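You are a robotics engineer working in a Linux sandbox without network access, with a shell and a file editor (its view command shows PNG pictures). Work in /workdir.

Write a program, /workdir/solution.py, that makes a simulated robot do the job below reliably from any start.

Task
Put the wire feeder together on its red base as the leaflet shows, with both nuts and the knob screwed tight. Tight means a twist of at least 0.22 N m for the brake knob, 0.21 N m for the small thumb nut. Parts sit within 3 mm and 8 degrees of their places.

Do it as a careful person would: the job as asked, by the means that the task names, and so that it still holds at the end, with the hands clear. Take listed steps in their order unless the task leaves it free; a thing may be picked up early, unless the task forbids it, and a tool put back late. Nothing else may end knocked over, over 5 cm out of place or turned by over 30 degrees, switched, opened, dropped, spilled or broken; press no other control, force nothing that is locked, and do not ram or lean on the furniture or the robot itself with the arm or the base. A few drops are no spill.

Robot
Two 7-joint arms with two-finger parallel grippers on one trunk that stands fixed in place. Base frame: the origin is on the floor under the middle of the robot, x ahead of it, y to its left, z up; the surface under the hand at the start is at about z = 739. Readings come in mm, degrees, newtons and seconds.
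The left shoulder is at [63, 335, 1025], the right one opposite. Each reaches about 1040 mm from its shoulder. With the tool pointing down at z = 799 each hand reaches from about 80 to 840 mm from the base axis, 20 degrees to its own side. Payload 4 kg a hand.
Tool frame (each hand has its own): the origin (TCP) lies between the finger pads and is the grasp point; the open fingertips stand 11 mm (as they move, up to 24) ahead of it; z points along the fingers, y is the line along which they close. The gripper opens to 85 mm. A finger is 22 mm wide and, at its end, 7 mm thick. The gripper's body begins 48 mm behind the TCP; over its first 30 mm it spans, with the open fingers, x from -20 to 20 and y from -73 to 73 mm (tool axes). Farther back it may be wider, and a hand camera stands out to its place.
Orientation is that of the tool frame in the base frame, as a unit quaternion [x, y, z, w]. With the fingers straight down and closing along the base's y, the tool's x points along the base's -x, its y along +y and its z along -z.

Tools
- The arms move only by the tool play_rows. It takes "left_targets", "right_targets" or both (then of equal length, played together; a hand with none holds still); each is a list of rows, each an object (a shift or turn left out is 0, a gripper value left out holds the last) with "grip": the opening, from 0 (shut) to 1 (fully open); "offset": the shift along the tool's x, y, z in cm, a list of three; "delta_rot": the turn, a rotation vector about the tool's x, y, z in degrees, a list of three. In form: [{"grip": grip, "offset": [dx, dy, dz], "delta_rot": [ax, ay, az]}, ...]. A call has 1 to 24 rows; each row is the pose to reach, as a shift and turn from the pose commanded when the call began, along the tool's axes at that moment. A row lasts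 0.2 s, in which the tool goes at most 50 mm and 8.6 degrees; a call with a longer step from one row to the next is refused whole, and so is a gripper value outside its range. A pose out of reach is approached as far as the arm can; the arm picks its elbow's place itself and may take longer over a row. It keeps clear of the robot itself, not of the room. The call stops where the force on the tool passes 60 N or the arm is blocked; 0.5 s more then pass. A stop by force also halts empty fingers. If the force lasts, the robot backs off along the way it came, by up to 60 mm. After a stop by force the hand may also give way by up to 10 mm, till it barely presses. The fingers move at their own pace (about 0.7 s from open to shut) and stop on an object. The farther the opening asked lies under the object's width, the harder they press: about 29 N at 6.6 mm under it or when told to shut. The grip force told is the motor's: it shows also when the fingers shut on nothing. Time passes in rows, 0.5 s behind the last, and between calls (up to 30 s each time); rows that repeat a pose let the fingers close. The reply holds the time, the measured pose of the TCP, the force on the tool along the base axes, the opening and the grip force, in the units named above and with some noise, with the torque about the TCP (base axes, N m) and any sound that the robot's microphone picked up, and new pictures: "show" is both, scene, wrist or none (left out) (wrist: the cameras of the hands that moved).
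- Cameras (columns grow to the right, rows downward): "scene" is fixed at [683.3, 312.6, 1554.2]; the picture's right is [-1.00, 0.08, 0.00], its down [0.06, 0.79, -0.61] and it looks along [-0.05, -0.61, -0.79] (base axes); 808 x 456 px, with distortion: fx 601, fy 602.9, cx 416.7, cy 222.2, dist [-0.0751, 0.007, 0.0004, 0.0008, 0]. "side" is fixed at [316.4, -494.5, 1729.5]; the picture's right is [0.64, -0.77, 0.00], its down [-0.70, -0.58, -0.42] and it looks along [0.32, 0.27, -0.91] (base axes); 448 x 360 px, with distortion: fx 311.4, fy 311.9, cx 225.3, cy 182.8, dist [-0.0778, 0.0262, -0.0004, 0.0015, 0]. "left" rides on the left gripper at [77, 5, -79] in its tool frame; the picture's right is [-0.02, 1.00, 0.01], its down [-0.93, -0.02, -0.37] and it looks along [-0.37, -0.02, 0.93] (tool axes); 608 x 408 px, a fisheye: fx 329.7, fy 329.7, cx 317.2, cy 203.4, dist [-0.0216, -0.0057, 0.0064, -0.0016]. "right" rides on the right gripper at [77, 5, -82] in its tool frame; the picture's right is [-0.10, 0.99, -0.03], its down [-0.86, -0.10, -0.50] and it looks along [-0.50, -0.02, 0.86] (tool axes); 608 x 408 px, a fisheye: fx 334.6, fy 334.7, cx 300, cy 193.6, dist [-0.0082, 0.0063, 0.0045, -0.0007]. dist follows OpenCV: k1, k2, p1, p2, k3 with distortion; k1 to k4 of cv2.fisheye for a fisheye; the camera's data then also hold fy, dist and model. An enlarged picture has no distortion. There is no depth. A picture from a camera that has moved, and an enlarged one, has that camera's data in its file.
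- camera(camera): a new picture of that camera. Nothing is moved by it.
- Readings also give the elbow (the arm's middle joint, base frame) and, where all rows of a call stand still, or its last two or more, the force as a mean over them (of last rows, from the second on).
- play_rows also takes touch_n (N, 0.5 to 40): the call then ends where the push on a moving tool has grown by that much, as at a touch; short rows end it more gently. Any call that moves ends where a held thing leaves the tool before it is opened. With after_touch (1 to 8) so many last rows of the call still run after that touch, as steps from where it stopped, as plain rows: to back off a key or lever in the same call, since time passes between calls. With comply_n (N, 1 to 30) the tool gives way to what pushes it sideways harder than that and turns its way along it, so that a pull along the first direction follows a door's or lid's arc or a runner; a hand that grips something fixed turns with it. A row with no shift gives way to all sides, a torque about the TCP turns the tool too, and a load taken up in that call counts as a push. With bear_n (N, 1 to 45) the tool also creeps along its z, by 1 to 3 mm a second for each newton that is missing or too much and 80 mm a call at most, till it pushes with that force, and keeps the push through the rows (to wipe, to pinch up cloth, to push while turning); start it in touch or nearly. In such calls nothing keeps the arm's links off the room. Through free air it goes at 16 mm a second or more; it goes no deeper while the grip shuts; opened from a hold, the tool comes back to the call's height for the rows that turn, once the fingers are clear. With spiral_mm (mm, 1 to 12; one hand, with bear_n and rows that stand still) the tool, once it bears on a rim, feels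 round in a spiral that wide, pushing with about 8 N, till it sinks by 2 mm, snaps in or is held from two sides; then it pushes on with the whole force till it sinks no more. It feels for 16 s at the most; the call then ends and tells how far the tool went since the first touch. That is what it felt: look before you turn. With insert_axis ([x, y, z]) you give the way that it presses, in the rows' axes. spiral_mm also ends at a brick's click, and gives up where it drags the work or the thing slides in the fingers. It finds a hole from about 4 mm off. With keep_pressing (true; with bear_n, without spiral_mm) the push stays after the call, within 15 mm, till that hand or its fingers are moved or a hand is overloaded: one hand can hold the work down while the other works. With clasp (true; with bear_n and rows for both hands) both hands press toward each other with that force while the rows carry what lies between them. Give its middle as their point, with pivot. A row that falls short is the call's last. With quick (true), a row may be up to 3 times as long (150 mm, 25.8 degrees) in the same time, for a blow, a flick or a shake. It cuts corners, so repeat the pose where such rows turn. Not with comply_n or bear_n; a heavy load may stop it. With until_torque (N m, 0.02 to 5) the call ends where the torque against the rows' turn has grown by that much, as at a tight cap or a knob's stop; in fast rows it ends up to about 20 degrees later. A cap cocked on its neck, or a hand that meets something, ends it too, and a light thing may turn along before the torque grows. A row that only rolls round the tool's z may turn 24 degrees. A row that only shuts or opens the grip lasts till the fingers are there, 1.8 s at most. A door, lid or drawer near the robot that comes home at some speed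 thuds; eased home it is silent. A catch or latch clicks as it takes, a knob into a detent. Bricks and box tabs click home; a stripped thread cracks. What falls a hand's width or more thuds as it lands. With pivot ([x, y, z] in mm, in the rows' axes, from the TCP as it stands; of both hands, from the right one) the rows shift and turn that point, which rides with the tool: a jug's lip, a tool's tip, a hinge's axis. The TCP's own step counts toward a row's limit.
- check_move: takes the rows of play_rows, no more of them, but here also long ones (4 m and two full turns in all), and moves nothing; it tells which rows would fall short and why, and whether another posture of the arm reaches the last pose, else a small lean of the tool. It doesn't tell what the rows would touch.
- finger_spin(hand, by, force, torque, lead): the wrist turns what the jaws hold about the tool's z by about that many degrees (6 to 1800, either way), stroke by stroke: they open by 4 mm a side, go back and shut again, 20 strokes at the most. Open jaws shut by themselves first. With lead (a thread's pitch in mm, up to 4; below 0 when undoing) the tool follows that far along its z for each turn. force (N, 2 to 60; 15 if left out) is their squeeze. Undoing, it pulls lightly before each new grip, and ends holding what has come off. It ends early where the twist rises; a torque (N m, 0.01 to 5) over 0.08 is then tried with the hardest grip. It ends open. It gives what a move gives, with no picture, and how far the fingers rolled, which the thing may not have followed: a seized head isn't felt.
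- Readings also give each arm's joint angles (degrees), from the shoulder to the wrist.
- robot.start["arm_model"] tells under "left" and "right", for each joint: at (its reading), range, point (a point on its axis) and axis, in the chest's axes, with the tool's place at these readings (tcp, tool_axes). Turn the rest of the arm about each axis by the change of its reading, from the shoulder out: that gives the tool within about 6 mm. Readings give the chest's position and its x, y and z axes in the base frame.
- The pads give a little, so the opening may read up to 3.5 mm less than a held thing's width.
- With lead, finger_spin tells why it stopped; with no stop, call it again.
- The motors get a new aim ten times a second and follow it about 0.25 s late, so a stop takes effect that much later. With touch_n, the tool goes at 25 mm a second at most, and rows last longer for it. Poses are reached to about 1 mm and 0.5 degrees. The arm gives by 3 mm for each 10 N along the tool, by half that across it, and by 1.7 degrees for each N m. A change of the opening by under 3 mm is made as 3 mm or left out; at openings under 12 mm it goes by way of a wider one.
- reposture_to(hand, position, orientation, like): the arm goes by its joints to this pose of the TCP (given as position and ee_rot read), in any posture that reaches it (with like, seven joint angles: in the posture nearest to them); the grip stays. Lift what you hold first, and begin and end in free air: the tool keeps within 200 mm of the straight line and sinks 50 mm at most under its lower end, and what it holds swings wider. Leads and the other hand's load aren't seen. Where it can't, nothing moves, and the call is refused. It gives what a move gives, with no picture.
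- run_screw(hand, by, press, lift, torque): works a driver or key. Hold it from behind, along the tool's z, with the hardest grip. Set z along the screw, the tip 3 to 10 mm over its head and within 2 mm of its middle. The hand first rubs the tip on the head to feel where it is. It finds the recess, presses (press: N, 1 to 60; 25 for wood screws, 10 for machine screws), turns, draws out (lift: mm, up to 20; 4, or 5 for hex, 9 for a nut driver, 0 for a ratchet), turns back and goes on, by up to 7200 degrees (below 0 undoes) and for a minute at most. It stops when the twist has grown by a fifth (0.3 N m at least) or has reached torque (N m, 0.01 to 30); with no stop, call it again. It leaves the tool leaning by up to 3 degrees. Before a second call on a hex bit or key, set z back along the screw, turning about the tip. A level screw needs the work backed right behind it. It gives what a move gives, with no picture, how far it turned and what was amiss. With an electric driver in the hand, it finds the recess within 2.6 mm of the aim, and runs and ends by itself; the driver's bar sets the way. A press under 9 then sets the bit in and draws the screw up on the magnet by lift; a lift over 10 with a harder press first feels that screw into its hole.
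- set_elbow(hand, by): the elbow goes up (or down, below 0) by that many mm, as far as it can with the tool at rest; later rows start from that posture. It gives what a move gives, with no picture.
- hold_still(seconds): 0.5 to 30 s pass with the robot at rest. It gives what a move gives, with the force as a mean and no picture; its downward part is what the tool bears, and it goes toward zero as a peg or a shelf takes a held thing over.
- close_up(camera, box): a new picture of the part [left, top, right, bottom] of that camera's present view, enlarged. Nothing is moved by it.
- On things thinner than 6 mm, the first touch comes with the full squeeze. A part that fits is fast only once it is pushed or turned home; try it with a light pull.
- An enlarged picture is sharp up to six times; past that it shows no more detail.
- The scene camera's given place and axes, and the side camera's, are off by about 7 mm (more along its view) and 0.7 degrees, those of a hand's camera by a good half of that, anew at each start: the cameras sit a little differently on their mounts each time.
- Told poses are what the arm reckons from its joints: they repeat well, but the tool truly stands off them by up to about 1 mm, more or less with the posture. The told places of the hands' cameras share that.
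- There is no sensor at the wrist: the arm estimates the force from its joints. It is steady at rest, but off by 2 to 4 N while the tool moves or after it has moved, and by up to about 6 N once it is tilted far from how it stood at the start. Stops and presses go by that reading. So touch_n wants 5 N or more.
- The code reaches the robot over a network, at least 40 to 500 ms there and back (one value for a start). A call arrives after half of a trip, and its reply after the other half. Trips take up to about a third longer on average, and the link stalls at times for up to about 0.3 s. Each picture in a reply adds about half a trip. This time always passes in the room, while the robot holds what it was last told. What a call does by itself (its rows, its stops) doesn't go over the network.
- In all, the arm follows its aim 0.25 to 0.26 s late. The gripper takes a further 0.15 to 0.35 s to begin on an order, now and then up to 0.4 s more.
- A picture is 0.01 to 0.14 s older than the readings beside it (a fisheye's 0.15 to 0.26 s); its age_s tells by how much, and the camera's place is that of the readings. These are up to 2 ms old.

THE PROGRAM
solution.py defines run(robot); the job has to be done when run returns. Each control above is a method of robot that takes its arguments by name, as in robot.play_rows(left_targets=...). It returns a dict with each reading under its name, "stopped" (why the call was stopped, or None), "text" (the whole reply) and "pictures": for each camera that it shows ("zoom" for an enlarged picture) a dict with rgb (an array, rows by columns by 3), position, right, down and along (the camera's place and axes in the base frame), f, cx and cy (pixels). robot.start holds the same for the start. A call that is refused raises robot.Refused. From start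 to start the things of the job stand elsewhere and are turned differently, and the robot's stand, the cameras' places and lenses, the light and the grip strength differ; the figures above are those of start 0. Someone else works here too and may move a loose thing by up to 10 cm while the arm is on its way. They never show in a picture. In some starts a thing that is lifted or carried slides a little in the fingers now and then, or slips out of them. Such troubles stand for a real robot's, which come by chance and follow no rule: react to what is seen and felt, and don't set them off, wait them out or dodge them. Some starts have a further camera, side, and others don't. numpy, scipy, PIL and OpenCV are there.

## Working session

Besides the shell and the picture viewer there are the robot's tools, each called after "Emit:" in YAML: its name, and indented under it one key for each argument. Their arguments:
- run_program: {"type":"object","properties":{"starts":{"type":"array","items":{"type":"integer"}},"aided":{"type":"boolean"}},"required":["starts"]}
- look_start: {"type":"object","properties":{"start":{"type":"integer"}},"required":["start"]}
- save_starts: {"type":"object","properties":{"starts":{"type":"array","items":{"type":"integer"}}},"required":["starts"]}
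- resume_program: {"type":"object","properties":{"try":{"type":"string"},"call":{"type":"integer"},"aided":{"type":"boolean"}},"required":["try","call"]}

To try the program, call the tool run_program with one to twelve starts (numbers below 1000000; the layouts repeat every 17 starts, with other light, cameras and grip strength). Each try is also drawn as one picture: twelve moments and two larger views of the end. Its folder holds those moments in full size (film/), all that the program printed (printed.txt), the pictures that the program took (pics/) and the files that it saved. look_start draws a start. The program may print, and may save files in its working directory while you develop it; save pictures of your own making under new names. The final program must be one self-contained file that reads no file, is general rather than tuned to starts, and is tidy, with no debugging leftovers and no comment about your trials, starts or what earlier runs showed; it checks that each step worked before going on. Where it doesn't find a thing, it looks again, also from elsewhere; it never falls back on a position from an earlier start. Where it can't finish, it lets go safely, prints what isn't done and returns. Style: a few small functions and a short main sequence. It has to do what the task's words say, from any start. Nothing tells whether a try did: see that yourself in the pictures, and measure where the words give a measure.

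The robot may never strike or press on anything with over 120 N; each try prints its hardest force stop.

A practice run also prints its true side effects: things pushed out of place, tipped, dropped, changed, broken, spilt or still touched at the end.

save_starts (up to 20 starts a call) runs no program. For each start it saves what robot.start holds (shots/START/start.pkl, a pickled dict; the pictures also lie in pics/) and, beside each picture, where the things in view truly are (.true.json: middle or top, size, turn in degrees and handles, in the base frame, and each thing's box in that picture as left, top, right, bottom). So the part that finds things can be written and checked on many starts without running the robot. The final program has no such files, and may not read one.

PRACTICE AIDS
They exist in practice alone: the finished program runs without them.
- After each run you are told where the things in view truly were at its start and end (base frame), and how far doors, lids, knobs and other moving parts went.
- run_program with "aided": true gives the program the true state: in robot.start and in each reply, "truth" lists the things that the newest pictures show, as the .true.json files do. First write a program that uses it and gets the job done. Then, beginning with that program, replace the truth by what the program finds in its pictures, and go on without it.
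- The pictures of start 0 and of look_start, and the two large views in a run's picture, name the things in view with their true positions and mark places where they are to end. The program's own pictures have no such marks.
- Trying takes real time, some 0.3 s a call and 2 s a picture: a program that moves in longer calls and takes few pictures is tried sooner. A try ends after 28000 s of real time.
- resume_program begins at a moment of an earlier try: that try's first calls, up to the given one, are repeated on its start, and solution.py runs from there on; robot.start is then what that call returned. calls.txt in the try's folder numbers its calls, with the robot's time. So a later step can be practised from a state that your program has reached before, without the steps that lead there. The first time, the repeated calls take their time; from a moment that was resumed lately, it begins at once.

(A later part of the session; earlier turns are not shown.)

Emit:
run_program:
  starts: [49,50,51,52,59,60]

```text
start 49: the program ran to its end; ended at 1520 s after 763 calls; force stops 0; side effects: none; picture: runs/043_start49/film.png
truly, at the start (base frame, mm): feeder base middle [622.0, -195.0, 783.0], turned -89.0 degrees; cork brake ring middle [869.0, 70.0, 750.0], turned -14.0 degrees; feed spool middle [557.0, 119.0, 761.0], turned -83.0 degrees; wide pressure ring middle [525.0, 28.0, 750.0], turned -109.0 degrees; brass bush middle [771.0, -392.0, 751.0], turned 45.0 degrees; grooved roller middle [477.0, -132.0, 752.0], turned 80.0 degrees; brass bush middle [715.0, -47.0, 751.0], turned -92.0 degrees; grooved roller middle [597.0, -3.0, 752.0], turned -26.0 degrees; brass bush middle [397.0, -416.0, 751.0], turned 85.0 degrees; grooved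 roller middle [705.0, -156.0, 752.0], turned 114.0 degrees; brass bush middle [681.0, -422.0, 751.0], turned -87.0 degrees; grooved roller middle [461.0, -233.0, 752.0], turned -175.0 degrees; brass bush middle [653.0, -377.0, 751.0], turned 100.0 degrees; grooved roller middle [598.0, -483.0, 752.0], turned 152.0 degrees; wire guide middle [520.0, -116.0, 763.0], turned 168.0 degrees; wire guide middle [659.0, 35.0, 763.0], turned -87.0 degrees
truly, at the end (base frame, mm): feeder base middle [622.0, -194.0, 783.0], turned -89.0 degrees; cork brake ring middle [620.0, -96.0, 761.0], turned -13.0 degrees; feed spool middle [620.0, -96.0, 781.0], turned -84.0 degrees; wide pressure ring middle [620.0, -96.0, 801.0], turned -71.0 degrees; grooved roller middle [610.0, -212.0, 773.0], turned 133.0 degrees; brass bush middle [611.0, -254.0, 761.0], turned -84.0 degrees; grooved roller middle [611.0, -254.0, 773.0], turned 20.0 degrees; brass bush middle [633.0, -191.0, 761.0], turned 117.0 degrees; grooved roller middle [635.0, -274.0, 773.0], turned 70.0 degrees; brass bush middle [634.0, -232.0, 761.0], turned -64.0 degrees; grooved roller middle [634.0, -191.0, 773.0], turned -174.0 degrees; brass bush middle [610.0, -212.0, 761.0], turned 161.0 degrees; grooved roller middle [634.0, -233.0, 773.0], turned 94.0 degrees; wire guide middle [621.0, -146.0, 774.0], turned -89.0 degrees; wire guide middle [624.0, -320.0, 774.0], turned -89.0 degrees; roller cover middle [618.0, -232.0, 784.0], turned -89.0 degrees
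The feeder is put together and tight.
fitted 19 calls 763 time 1519.5 elbow 147

start 50: the program ran to its end; ended at 4147 s after 1503 calls; force stops 0; side effects: none; picture: runs/043_start50/film.png
truly, at the start (base frame, mm): feeder base middle [549.0, -204.0, 783.0], turned -75.0 degrees; cork brake ring middle [612.0, -484.0, 750.0], turned 115.0 degrees; feed spool middle [637.0, -35.0, 761.0], turned -16.0 degrees; wide pressure ring middle [674.0, -201.0, 750.0], turned -37.0 degrees; brass bush middle [744.0, -85.0, 750.0], turned -162.0 degrees; grooved roller middle [697.0, 96.0, 751.0], turned 32.0 degrees; brass bush middle [522.0, 118.0, 750.0], turned -119.0 degrees; grooved roller middle [667.0, -286.0, 751.0], turned 56.0 degrees; brass bush middle [628.0, -428.0, 750.0], turned 64.0 degrees; grooved roller middle [567.0, -446.0, 751.0], turned 150.0 degrees; brass bush middle [478.0, -528.0, 750.0], turned -45.0 degrees; grooved roller middle [744.0, -188.0, 751.0], turned -24.0 degrees; brass bush middle [748.0, -429.0, 750.0], turned -30.0 degrees; grooved roller middle [389.0, -80.0, 751.0], turned 1.0 degrees; wire guide middle [712.0, -280.0, 763.0], turned -142.0 degrees; wire guide middle [723.0, 24.0, 763.0], turned 4.0 degrees
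truly, at the end (base frame, mm): feeder base middle [549.0, -204.0, 783.0], turned -75.0 degrees; cork brake ring middle [612.0, -484.0, 750.0], turned 115.0 degrees; feed spool middle [637.0, -35.0, 761.0], turned -16.0 degrees; wide pressure ring middle [674.0, -201.0, 750.0], turned -37.0 degrees; brass bush middle [581.0, -280.0, 761.0], turned -171.0 degrees; grooved roller middle [697.0, 96.0, 751.0], turned 32.0 degrees; brass bush middle [571.0, -239.0, 761.0], turned -149.0 degrees; grooved roller middle [667.0, -286.0, 751.0], turned 56.0 degrees; brass bush middle [542.0, -225.0, 761.0], turned -3.0 degrees; grooved roller middle [567.0, -446.0, 751.0], turned 150.0 degrees; brass bush middle [560.0, -198.0, 761.0], turned -84.0 degrees; grooved roller middle [744.0, -188.0, 751.0], turned -24.0 degrees; brass bush middle [553.0, -266.0, 761.0], turned 159.0 degrees; grooved roller middle [389.0, -80.0, 751.0], turned 1.0 degrees; wire guide middle [712.0, -280.0, 763.0], turned -142.0 degrees; wire guide middle [723.0, 24.0, 763.0], turned 4.0 degrees
Setback: the brass bush is not in the fingers.
Setback: the fingers met something over the brass bush.
Setback: the fingers met something over the brass bush.
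Setback: the fingers met something over the brass bush.
Setback: the hand cannot get at the brass bush.
Setback: the hand cannot get at the brass bush.
Setback: the fingers met something over the brass bush.
Setback: the hand cannot get at the brass bush.
Setback: the hand cannot get at the brass bush.
Setback: the hand cannot get at the brass bush.
Giving up: the brass bush could not be fitted.
Not done: brass bush, roller, roller, roller, roller, roller, wire guide, wire guide, cover, thumb nut, thumb nut, cork ring, spool, pressure ring, brake knob
fitted 4 calls 1503 time 4147.2 elbow 134

start 51: the program ran to its end; ended at 1729 s after 802 calls; force stops 0; side effects: none; picture: runs/043_start51/film.png
truly, at the start (base frame, mm): feeder base middle [590.0, -281.0, 776.0], turned -102.0 degrees; cork brake ring middle [347.0, -423.0, 744.0], turned 24.0 degrees; feed spool middle [472.0, -200.0, 754.0], turned 144.0 degrees; wide pressure ring middle [725.0, -140.0, 744.0], turned -93.0 degrees; brass bush middle [898.0, -39.0, 744.0], turned 69.0 degrees; grooved roller middle [709.0, -262.0, 745.0], turned -45.0 degrees; brass bush middle [601.0, -31.0, 744.0], turned 10.0 degrees; grooved roller middle [727.0, -512.0, 745.0], turned 156.0 degrees; brass bush middle [640.0, -75.0, 744.0], turned 81.0 degrees; grooved roller middle [633.0, -592.0, 745.0], turned 120.0 degrees; brass bush middle [473.0, -509.0, 744.0], turned -50.0 degrees; grooved roller middle [602.0, -559.0, 745.0], turned -139.0 degrees; brass bush middle [838.0, -50.0, 744.0], turned -97.0 degrees; grooved roller middle [498.0, -540.0, 745.0], turned 80.0 degrees; wire guide middle [725.0, -18.0, 756.0], turned 47.0 degrees; wire guide middle [720.0, -185.0, 756.0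], turned -156.0 degrees
truly, at the end (base frame, mm): feeder base middle [589.0, -279.0, 776.0], turned -103.0 degrees; cork brake ring middle [610.0, -186.0, 754.0], turned 56.0 degrees; feed spool middle [610.0, -186.0, 773.0], turned 165.0 degrees; wide pressure ring middle [610.0, -186.0, 793.0], turned -25.0 degrees; brass bush middle [583.0, -358.0, 754.0], turned 56.0 degrees; grooved roller middle [564.0, -333.0, 765.0], turned 16.0 degrees; brass bush middle [573.0, -293.0, 754.0], turned 27.0 degrees; grooved roller middle [583.0, -358.0, 765.0], turned 150.0 degrees; brass bush middle [591.0, -318.0, 754.0], turned 60.0 degrees; grooved roller middle [591.0, -319.0, 765.0], turned 54.0 degrees; brass bush middle [601.0, -279.0, 754.0], turned -24.0 degrees; grooved roller middle [573.0, -293.0, 765.0], turned -55.0 degrees; brass bush middle [565.0, -333.0, 754.0], turned -103.0 degrees; grooved roller middle [601.0, -279.0, 765.0], turned 104.0 degrees; wire guide middle [561.0, -398.0, 766.0], turned 77.0 degrees; wire guide middle [599.0, -233.0, 766.0], turned -103.0 degrees
The feeder is put together and tight.
fitted 19 calls 802 time 1729.0 elbow 167

start 52: the program ran to its end; ended at 2373 s after 1148 calls; force stops 0; side effects: none; picture: runs/043_start52/film.png
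truly, at the start (base frame, mm): feeder base middle [543.0, -265.0, 784.0], turned -1.0 degrees; cork brake ring middle [383.0, -464.0, 754.0], turned 164.0 degrees; feed spool middle [786.0, -72.0, 764.0], turned 67.0 degrees; wide pressure ring middle [555.0, -475.0, 754.0], turned -59.0 degrees; brass bush middle [713.0, -129.0, 755.0], turned 84.0 degrees; grooved roller middle [887.0, -39.0, 756.0], turned -159.0 degrees; brass bush middle [696.0, -47.0, 755.0], turned 140.0 degrees; grooved roller middle [745.0, -508.0, 756.0], turned 101.0 degrees; brass bush middle [743.0, -284.0, 755.0], turned -139.0 degrees; grooved roller middle [650.0, -158.0, 756.0], turned 150.0 degrees; brass bush middle [778.0, -419.0, 755.0], turned -104.0 degrees; grooved roller middle [461.0, -366.0, 756.0], turned 76.0 degrees; brass bush middle [659.0, -481.0, 755.0], turned 135.0 degrees; grooved roller middle [649.0, -385.0, 756.0], turned 63.0 degrees; wire guide middle [750.0, -203.0, 766.0], turned 146.0 degrees; wire guide middle [983.0, -30.0, 766.0], turned -153.0 degrees
truly, at the end (base frame, mm): feeder base middle [542.0, -262.0, 784.0], turned -1.0 degrees; cork brake ring middle [451.0, -259.0, 764.0], turned -172.0 degrees; feed spool middle [451.0, -259.0, 782.0], turned 58.0 degrees; wide pressure ring middle [451.0, -259.0, 801.0], turned 28.0 degrees; brass bush middle [559.0, -273.0, 764.0], turned 64.0 degrees; grooved roller middle [616.0, -252.0, 775.0], turned -122.0 degrees; brass bush middle [578.0, -251.0, 764.0], turned 114.0 degrees; grooved roller middle [597.0, -274.0, 775.0], turned 102.0 degrees; brass bush middle [617.0, -252.0, 764.0], turned -79.0 degrees; grooved roller middle [578.0, -252.0, 775.0], turned 148.0 degrees; brass bush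 middle [597.0, -274.0, 764.0], turned -100.0 degrees; grooved roller middle [540.0, -251.0, 775.0], turned 23.0 degrees; brass bush middle [540.0, -250.0, 764.0], turned 179.0 degrees; grooved roller middle [559.0, -273.0, 775.0], turned 55.0 degrees; wire guide middle [498.0, -260.0, 776.0], turned 178.0 degrees; wire guide middle [658.0, -264.0, 776.0], turned 179.0 degrees
Setback: the brass bush is not where it was seen.
Setback: the fingers met something over the wire guide.
Setback: the fingers met something over the wire guide.
Setback: the fingers met something over the wire guide.
Setback: the fingers met something over the wire guide.
Setback: the fingers met something over the wire guide.
The feeder is put together and tight.
fitted 19 calls 1148 time 2373.0 elbow 139

start 59: the program ran to its end; ended at 1646 s after 786 calls; force stops 0; side effects: none; picture: runs/043_start59/film.png
truly, at the start (base frame, mm): feeder base middle [553.0, -213.0, 772.0], turned -94.0 degrees; cork brake ring middle [560.0, -13.0, 741.0], turned -86.0 degrees; feed spool middle [451.0, -279.0, 751.0], turned -155.0 degrees; wide pressure ring middle [661.0, -210.0, 741.0], turned -18.0 degrees; brass bush middle [725.0, -205.0, 741.0], turned -96.0 degrees; grooved roller middle [719.0, -133.0, 742.0], turned -95.0 degrees; brass bush middle [750.0, -321.0, 741.0], turned -106.0 degrees; grooved roller middle [353.0, -519.0, 742.0], turned 114.0 degrees; brass bush middle [447.0, -507.0, 741.0], turned 89.0 degrees; grooved roller middle [378.0, 142.0, 742.0], turned 30.0 degrees; brass bush middle [736.0, -103.0, 741.0], turned -163.0 degrees; grooved roller middle [423.0, -380.0, 742.0], turned -24.0 degrees; brass bush middle [509.0, -532.0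, 741.0], turned -46.0 degrees; grooved roller middle [664.0, 12.0, 742.0], turned 70.0 degrees; wire guide middle [698.0, -83.0, 753.0], turned -108.0 degrees; wire guide middle [687.0, -329.0, 753.0], turned -4.0 degrees
truly, at the end (base frame, mm): feeder base middle [551.0, -212.0, 772.0], turned -94.0 degrees; cork brake ring middle [558.0, -117.0, 751.0], turned -97.0 degrees; feed spool middle [558.0, -117.0, 770.0], turned -134.0 degrees; wide pressure ring middle [558.0, -117.0, 790.0], turned 62.0 degrees; brass bush middle [560.0, -250.0, 751.0], turned -115.0 degrees; grooved roller middle [536.0, -268.0, 762.0], turned -3.0 degrees; brass bush middle [536.0, -268.0, 751.0], turned 130.0 degrees; grooved roller middle [563.0, -210.0, 762.0], turned 63.0 degrees; brass bush middle [563.0, -210.0, 751.0], turned 123.0 degrees; grooved roller middle [560.0, -250.0, 762.0], turned -101.0 degrees; brass bush middle [557.0, -290.0, 751.0], turned 178.0 degrees; grooved roller middle [539.0, -228.0, 762.0], turned -5.0 degrees; brass bush middle [538.0, -228.0, 751.0], turned 27.0 degrees; grooved roller middle [557.0, -290.0, 762.0], turned 5.0 degrees; wire guide middle [543.0, -333.0, 763.0], turned -94.0 degrees; wire guide middle [554.0, -166.0, 763.0], turned 86.0 degrees
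Setback: the spool is not where it was seen.
The feeder is put together and tight.
fitted 19 calls 786 time 1645.9 elbow 152

start 60: the program ran to its end; ended at 2134 s after 1133 calls; force stops 0; side effects: none; picture: runs/043_start60/film.png
truly, at the start (base frame, mm): feeder base middle [624.0, -157.0, 769.0], turned -110.0 degrees; cork brake ring middle [770.0, 198.0, 737.0], turned 9.0 degrees; feed spool middle [495.0, 183.0, 748.0], turned -151.0 degrees; wide pressure ring middle [600.0, -421.0, 737.0], turned 39.0 degrees; brass bush middle [634.0, 140.0, 738.0], turned 26.0 degrees; grooved roller middle [690.0, 196.0, 739.0], turned 176.0 degrees; brass bush middle [796.0, -299.0, 738.0], turned -90.0 degrees; grooved roller middle [460.0, -396.0, 739.0], turned -104.0 degrees; brass bush middle [723.0, -371.0, 738.0], turned 15.0 degrees; grooved roller middle [769.0, -127.0, 739.0], turned 52.0 degrees; brass bush middle [788.0, -167.0, 738.0], turned 21.0 degrees; grooved roller middle [458.0, -282.0, 739.0], turned -70.0 degrees; brass bush middle [598.0, -377.0, 738.0], turned -148.0 degrees; grooved roller middle [672.0, -373.0, 739.0], turned 143.0 degrees; wire guide middle [463.0, 35.0, 750.0], turned -76.0 degrees; wire guide middle [574.0, 41.0, 750.0], turned 30.0 degrees
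truly, at the end (base frame, mm): feeder base middle [625.0, -157.0, 769.0], turned -111.0 degrees; cork brake ring middle [658.0, -69.0, 747.0], turned 15.0 degrees; feed spool middle [658.0, -69.0, 766.0], turned -178.0 degrees; wide pressure ring middle [658.0, -69.0, 786.0], turned 129.0 degrees; brass bush middle [594.0, -206.0, 748.0], turned -4.0 degrees; grooved roller middle [608.0, -233.0, 759.0], turned 89.0 degrees; grooved roller middle [608.0, -169.0, 759.0], turned -35.0 degrees; brass bush middle [608.0, -169.0, 748.0], turned 100.0 degrees; grooved roller middle [594.0, -207.0, 759.0], turned 89.0 degrees; brass bush middle [608.0, -233.0, 748.0], turned 26.0 degrees; grooved roller middle [637.0, -159.0, 759.0], turned -70.0 degrees; brass bush middle [636.0, -159.0, 748.0], turned -63.0 degrees; grooved roller middle [622.0, -196.0, 759.0], turned -129.0 degrees; wire guide middle [641.0, -113.0, 760.0], turned -111.0 degrees; wire guide middle [582.0, -270.0, 760.0], turned 69.0 degrees; roller cover middle [607.0, -191.0, 769.0], turned -111.0 degrees
Setback: the brass bush is not in the fingers.
Setback: the arm was stopped: stopped (right hand): the held thing left the tool; the commanded pose is now the measured one.
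Setback: the fingers did not get hold of the roller.
Setback: the arm was stopped: stopped (right hand): the held thing left the tool; the commanded pose is now the measured one.
Setback: the thumb nut is not in the fingers.
The feeder is put together and tight.
fitted 19 calls 1133 time 2134.2 elbow 139
```

```bash
cd /workdir && python dev/lg.py '043*' | grep -v -E "screwed True|over seat 1\.|TOUCH|base d.*True|load d|stop: .*left the tool" | cut -c1-150 | head -70
```

```text
== 043_start49
  GUIDE c314 z74 height 0.78 sup [0.31] True
  RING c582 z98 stop: row 10: SANK [619.6 -96.7 780.] [0. 2.3 1.2] w 45.6
  KNOB c763 z115 END cpu 66 fitted 19
== 043_start50
  BUSH c178 z42 SETBACK the brass bush is not in the fingers [0.94 0.4 0.7 0.9 0.93 0.95 0.96 0.98 0.98] [0.91 0.91]
  BUSH c223 z56 hunt brass bush strangers 0.08(186,-148) 0.07(202,-314)
  BUSH c238 z61 search [577. -311.] 5 views: 0.82 [582. -279.] up 10.8 lean 1
  BUSH c253 z66 search [549. -204.] 5 views: 0.62 [538. -153.] up 7.5 lean 79
  BUSH c268 z71 search [521. -97.] 5 views: 0.65 [542. -156.] up 9.1 lean 91
  BUSH c285 z76 search [783. -337.] 5 views: 0.6 [804. -322.] up 42.1 lean 89
  BUSH c300 z81 search [798. -139.] 5 views: 0.59 [831. -182.] up 79.7 lean 84
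  BUSH c315 z86 search [781. -385.] 5 views: 0.56 [807. -323.] up 37.3 lean 111
  BUSH c330 z91 search [796. -184.] 5 views: 0.62 [816. -217.] up 55.8 lean 101
  BUSH c345 z96 search [790. -103.] 5 views: 0.61 [811. -137.] up 47.3 lean 74
  BUSH c349 z97 SLIDE [35.69 -4.7] tilt 15
  BUSH c352 z97 SETBACK the fingers met something over the brass bush [0.62] [0.39]
  BUSH c397 z111 hunt brass bush strangers 0.18(1216,489) 0.15(1119,380) 0.14(1154,-810) 0.14(1090,-248)
  BUSH c412 z116 search [577. -311.] 5 views: 0.82 [582. -279.] up 10.9 lean 1
  BUSH c427 z121 search [549. -204.] 5 views: 0.62 [539. -153.] up 7.6 lean 80
  BUSH c442 z126 search [521. -97.] 5 views: 0.64 [541. -156.] up 8.8 lean 92
  BUSH c442 z126 search [1052. -308.] 0 views:
  BUSH c457 z131 search [784. -292.] 5 views: 0.56 [804. -323.] up 40.5 lean 102
  BUSH c472 z136 search [782. -361.] 5 views: 0.57 [806. -323.] up 37.4 lean 112
  BUSH c487 z141 search [798. -137.] 5 views: 0.63 [830. -183.] up 76.8 lean 89
  BUSH c502 z146 search [796. -180.] 5 views: 0.65 [830. -182.] up 80.1 lean 113
  BUSH c506 z147 SLIDE [28.56 21.92] tilt 15
  BUSH c509 z147 SETBACK the fingers met something over the brass bush [0.6] [0.42]
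  BUSH c554 z161 hunt brass bush strangers 0.18(1215,489) 0.15(1119,380) 0.15(1152,-810) 0.14(1096,-164)
  BUSH c569 z166 search [577. -311.] 5 views: 0.84 [582. -279.] up 10.9 lean 1
  BUSH c584 z171 search [549. -204.] 5 views: 0.65 [571. -238.] up 18.7 lean 15
  BUSH c599 z176 search [521. -97.] 5 views: 0.65 [542. -157.] up 9.0 lean 93
  BUSH c599 z176 search [1052. -308.] 0 views:
  BUSH c616 z181 search [783. -335.] 5 views: 0.56 [804. -322.] up 40.7 lean 77
  BUSH c616 z181 search [1053. -225.] 0 views:
  BUSH c631 z186 search [782. -372.] 5 views: 0.59 [807. -323.] up 37.0 lean 112
  BUSH c646 z191 search [798. -137.] 5 views: 0.6 [812. -137.] up 45.3 lean 82
  BUSH c651 z192 SLIDE [28.56 21.92] tilt 15
  BUSH c654 z192 SETBACK the fingers met something over the brass bush [0.49] [0.32]
  BUSH c699 z206 hunt brass bush strangers 0.16(1278,-408) 0.16(201,-159) 0.15(178,-142) 0.14(1299,488)
  BUSH c714 z211 search [577. -311.] 5 views: 0.83 [582. -279.] up 10.6 lean 0
  BUSH c729 z216 search [549. -204.] 5 views: 0.66 [571. -238.] up 18.5 lean 11
  BUSH c744 z221 search [521. -97.] 5 views: 0.61 [542. -156.] up 9.6 lean 90
  BUSH c744 z221 search [1036. -274.] 0 views:
  BUSH c744 z221 search [1030. -362.] 0 views:
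  BUSH c759 z226 search [782. -364.] 5 views: 0.59 [806. -323.] up 36.1 lean 137
  BUSH c774 z231 search [784. -185.] 5 views: 0.68 [817. -217.] up 55.4 lean 106
  BUSH c789 z236 search [798. -138.] 5 views: 0.6 [829. -184.] up 81.8 lean 89
  BUSH c793 z237 SETBACK the hand cannot get at the brass bush [0.55] [0.36]
  BUSH c838 z251 hunt brass bush strangers 0.15(201,-159) 0.15(1278,-408) 0.15(1299,488) 0.13(178,-142)
  BUSH c853 z256 search [577. -311.] 5 views: 0.82 [582. -279.] up 10.6 lean 1
  BUSH c868 z261 search [549. -204.] 5 views: 0.57 [540. -154.] up 9.0 lean 97
  BUSH c883 z266 search [521. -97.] 5 views: 0.65 [542. -156.] up 8.9 lean 91
  BUSH c883 z266 search [1030. -362.] 0 views:
  BUSH c883 z266 search [1036. -274.] 0 views:
  BUSH c898 z271 search [798. -138.] 5 views: 0.6 [829. -182.] up 76.8 lean 83
  BUSH c913 z276 search [781. -386.] 5 views: 0.59 [806. -323.] up 37.3 lean 114
  BUSH c928 z281 search [796. -186.] 5 views: 0.62 [831. -182.] up 79.1 lean 95
  BUSH c928 z281 SETBACK the hand cannot get at the brass bush [0.72 0.6] [0.56 0.66]
  BUSH c973 z295 hunt brass bush strangers 0.17(1118,375) 0.14(1152,-810) 0.14(1131,-784) 0.13(1210,489)
  BUSH c988 z300 search [726. -202.] 5 views: 0.52 [676. -198.] up 2.9 lean 71
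  BUSH c1003 z305 search [549. -204.] 5 views: 0.68 [553. -265.] up 20.5 lean 1
  BUSH c1018 z310 search [577. -311.] 5 views: 0.84 [582. -279.] up 10.8 lean 1
  BUSH c1033 z315 search [521. -97.] 5 views: 0.66 [541. -156.] up 9.0 lean 91
  BUSH c1048 z320 search [798. -138.] 5 views: 0.6 [831. -182.] up 80.0 lean 85
  BUSH c1063 z325 search [787. -204.] 5 views: 0.66 [817. -217.] up 55.8 lean 101
  BUSH c1078 z330 search [785. -272.] 5 views: 0.58 [806. -323.] up 37.9 lean 107
  BUSH c1078 z330 search [1005. -384.] 0 views:
  BUSH c1082 z331 SLIDE [35.69 -4.7] tilt 15
  BUSH c1085 z331 SETBACK the fingers met something over the brass bush [0.61] [0.44]
```

```bash
cd /workdir && wc -l src/* && cat src/99_main.py && cat src/92_handling.py
```

```text
  101 src/10_geometry.py
  112 src/20_kit.py
  175 src/30_view.py
  176 src/40_hand.py
   75 src/50_base.py
   79 src/60_room.py
   81 src/70_parts.py
  195 src/80_bench.py
  239 src/90_planning.py
  200 src/92_handling.py
   56 src/99_main.py
 1489 total
# ---------------------------------------------------------------- the job

ATTEMPTS = 10


def free_hand(bench):
    """Draws the hand up after a setback; what it still holds is set down on the table."""
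    hand = bench.hand
    hand.level_to(max(hand.aim[2, 3], TABLE_GUESS + 120), step=5, rest=2, touch_n=15)
    if not bench.holding:
        bench.hold = None
    elif placed := next(set_downs(bench, bench.obstacles(), bench.hold), None):
        set_down(bench, placed)
    else:
        raise Setback("there is no room to set it down")


def persist(bench, kind, place):
    """One step of the leaflet, begun anew with a fresh look after each setback."""
    for attempt in range(ATTEMPTS):
        try:
            if attempt or bench.base is None:
                mishap = bench.hand.T[:3, 3]
                free_hand(bench)
                bench.survey(variant=attempt // 2)
                if lacks(bench.loose + bench.fitted, kind):
                    bench.hunt(kind, mishap)
            return fit_part(bench, kind, place)
        except Setback as setback:
            print(f"Setback: {setback}.")
    raise Setback(f"the {kind.name} could not be fitted")


def withdraw(bench):
    hand = bench.hand
    with contextlib.suppress(Setback):
        free_hand(bench)
    if bench.holding:
        hand.level_to(TABLE_GUESS, step=5, touch_n=8)
        let_go(bench, hand.width + 10, 2 * HOVER)
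    with contextlib.suppress(Setback):
        bench.retire()


def run(robot):
    bench = Bench(Hand(robot, "right"))
    not_done = [(kind, place) for kind in LEAFLET for place in kind.places]
    try:
        Hand(robot, "left").park()
        for step in list(not_done):
            if persist(bench, *step):
                not_done.remove(step)
    except Setback as setback:
        print(f"Giving up: {setback}.")
    withdraw(bench)
    print("Not done: " + ", ".join(kind.name for kind, _ in not_done) if not_done else "The feeder is put together and tight.")
# ---------------------------------------------------------------- handling the parts

STROKE = 120


def check_grip(bench):
    if not bench.holding:
        raise Setback(f"the {bench.hold.load.kind.name} is not in the fingers")


def check_load(bench):
    """Sees how far the part has slid in the fingers, and that it is still held straight."""
    hand, load = bench.hand, bench.hold.load
    view = hand.look(moved(hand.aim, load.points), 14)
    check_grip(bench)
    T, support = fit_outlines([view], load.kind.outlines, lambda x: view.tool @ nudged(load.T, (0, *x)), (0.3, 3), (32, 16, 8, 5))
    if support.mean() > 0.48:
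        load.T = inv(view.tool) @ T
    if support.mean() <= 0.48 or abs(hand.width - bench.hold.width) > 4 or load.top < fingertip(hand.width) - 1.5:
        raise Setback(f"the {load.kind.name} lies badly in the fingers")


def reach_down(hand, part, hold):
    hand.glide_to(lifted(hold.T, part.top - part.bottom + 5), step=5, touch_n=12)
    if not hand.stopped:
        hand.glide_to(hold.T, step=4, rest=1, touch_n=12)
    if apart(hand.T, hold.T) > 2.5:
        raise Setback(f"the fingers met something over the {part.kind.name}")


def slide(hand, part, hold, goal):
    hand.grip(0)
    reach_down(hand, part, hold)
    hand.glide_to(lifted(hold.T, -2), step=1, rest=2)
    hand.glide_to(lifted(hold.tool(goal.T), -2), step=3, rest=1, touch_n=12)
    part.T = nudged(part.T, (*(hand.aim - hold.T)[:2, 3], 0))
    hand.glide_to(lifted(hand.aim, HOVER), step=8)
    hand.tried.append(hold.T)


def take(bench, part, hold):
    hand = bench.hand
    reach_down(hand, part, hold)
    hand.grip(0)
    bench.loose.remove(part)
    bench.hold = hold
    if not bench.holding:
        let_go(bench, hold.opening, HOVER)
        raise Setback(f"the fingers did not get hold of the {part.kind.name}")
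    hand.glide_to(lifted(hold.T, HOVER if part.bottom < bench.table + 2 else 1.5 * HOVER), step=5, touch_n=12)
    if hand.stopped:
        hand.grip(0)
        check_grip(bench)
        hand.glide_to(hold.T, step=4, touch_n=12)
        let_go(bench, hold.opening, HOVER)
        raise Setback(f"the {part.kind.name} is caught on something")
    check_grip(bench)


def let_go(bench, opening, rise):
    bench.hand.grip(opening)
    bench.hold = None
    bench.hand.glide_to(lifted(bench.hand.aim, rise), step=12)


def set_down(bench, placed):
    T = bench.hold.tool(placed.T)
    bench.travel(lifted(T, HOVER))
    check_grip(bench)
    bench.hand.glide_to(lifted(T, 8), step=5, touch_n=12)
    bench.hand.glide_to(T, step=2, rest=1, touch_n=8)
    let_go(bench, bench.hand.width + 10, HOVER)
    placed.T = lifted(placed.T, bench.table - placed.bottom)
    bench.loose.append(placed)
    return placed


def fetch(bench, part, seat):
    """Gets the part into the hand so that it can go on its seat, by way of the table if need be."""
    settled = False
    for _ in range(14):
        hold, stopover = next_move(bench, part, seat)
        try:
            bench.travel(lifted(hold.T, HOVER), hold.opening)
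            if not settled:
                settled = bench.inspect(part)
                continue
            if hold.width:
                take(bench, part, hold)
            else:
                slide(bench.hand, part, hold, stopover)
        except Setback:
            bench.hand.tried.append(hold.T)
            raise
        if stopover is None:
            return
        if bench.hold:
            part = set_down(bench, stopover)
        settled = False
    raise Setback(f"no good grip on the {part.kind.name}")


def hover_over(bench, seat):
    """Brings the held part over its seat, and returns the tool's pose for the seat itself."""
    for _ in range(2):
        place = seating(bench, bench.hold, seat)
        if place is None:
            raise Setback("the seat is out of reach")
        bench.travel(lifted(bench.hold.tool(bench.base @ place), over_base(bench, bench.hold.load.kind)))
        check_grip(bench)
        if bench.check_base(seat):
            check_load(bench)
            return bench.hold.tool(bench.base @ place)
        bench.survey()
    raise Setback("the base is not where it was seen")


def put_on(bench, seat):
    """Lowers the held part to its seat, or to the start of its thread; returns the tool's height for the seat."""
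    hand, kind = bench.hand, bench.hold.load.kind
    for _ in range(2):
        T = hover_over(bench, seat)
        home = T[2, 3]
        hand.glide_to(lifted(T, (kind.mouth - kind.seat) * bench.scale + 4), step=8, rest=4)
        for _ in range(8):
            before = hand.T[2, 3]
            hand.level_to(home - 1.2, step=1.2, rest=2, touch_n=7)
            check_grip(bench)
            if hand.T[2, 3] < home + kind.ride * bench.scale:
                return home
            if hand.T[2, 3] > before - 1 and not hand.feel_for_hole():
                break
        hand.level_to(home + over_base(bench, kind), step=5)
    raise Setback(f"the {kind.name} does not go on")


def rolling(angle, rows, sink=0.0):
    return [{"offset": [0, 0, round(sink * k / rows / 10, 2)], "delta_rot": [0, 0, round(angle * k / rows, 1)]}
            for k in range(1, rows + 1)]


def regrip(bench, heading, z):
    """Opens the fingers, rolls back to the heading at height z, and shuts them with the hardest grip."""
    hand = bench.hand
    back = rolling(wrapped(bearing(hand.aim[:, 0]) - heading), 7, hand.aim[2, 3] - z)
    hand.play([{"grip": (bench.hold.width + 8) / FULLY_OPEN}] + back + [{**back[-1], "grip": 0}])
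    hand.keep_elbow_in()
    check_grip(bench)


def run_down(bench, home):
    """Turns the held part stroke by stroke, and follows it down its thread."""
    hand, kind = bench.hand, bench.hold.load.kind
    heading, z = bearing(hand.aim[:, 0]), hand.T[2, 3] if kind.pitch else home
    for _ in range(kind.turns * 360 // STROKE):
        z = max(z - kind.pitch * STROKE / 360, home)
        hand.play(rolling(STROKE, 6, hand.aim[2, 3] - z))
        regrip(bench, heading, z)


def tighten(bench, home):
    """True once the nut or knob has stood the asked twist again and again."""
    hand, heading, firm = bench.hand, bearing(bench.hand.aim[:, 0]), 0
    for _ in range(24):
        hand.play(rolling(STROKE, 20), until_torque=bench.hold.load.kind.twist)
        firm += hand.stopped is not None
        if firm == 5:
            return True
        regrip(bench, heading, home)
    return False


def sits(bench, kind, seat):
    """Whether a part that was let go is seen down on its seat."""
    bench.check_base(seat)
    part = Part(kind, bench.base @ seat)
    view = bench.hand.look(part.points, 18)
    T, support = fit_outlines([view], kind.outlines, lambda x: lifted(part.T, x[0]), (3,), (24, 12, 6))
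    return support.max() + colour_likeness([view], part) > 0.8 and apart(T, part.T) < 3


def fit_part(bench, kind, place):
    """Puts one part on the base; False if it was screwed on but can't be shown to be home and tight."""
    parts = [part for part in bench.loose if part.kind is kind]
    if not parts:
        raise Setback(f"no {kind.name} is in sight")
    seat = pose((*place, kind.seat + kind.half[2]))
    fetch(bench, min(parts, key=lambda part: (bench.off_plate(part.points).all(), norm(part.T[:3, 3] - bench.hand.shoulder))), seat)
    home = put_on(bench, seat)
    if kind.turns:
        run_down(bench, home)
    tight = not kind.twist or tighten(bench, home)
    let_go(bench, bench.hand.width + 7, over_base(bench, kind))
    seated = sits(bench, kind, seat)
    if not seated and not kind.pitch:
        raise Setback(f"the {kind.name} is not seen on its seat")
    bench.fitted.append(Part(kind, seat))
    return tight and seated
```

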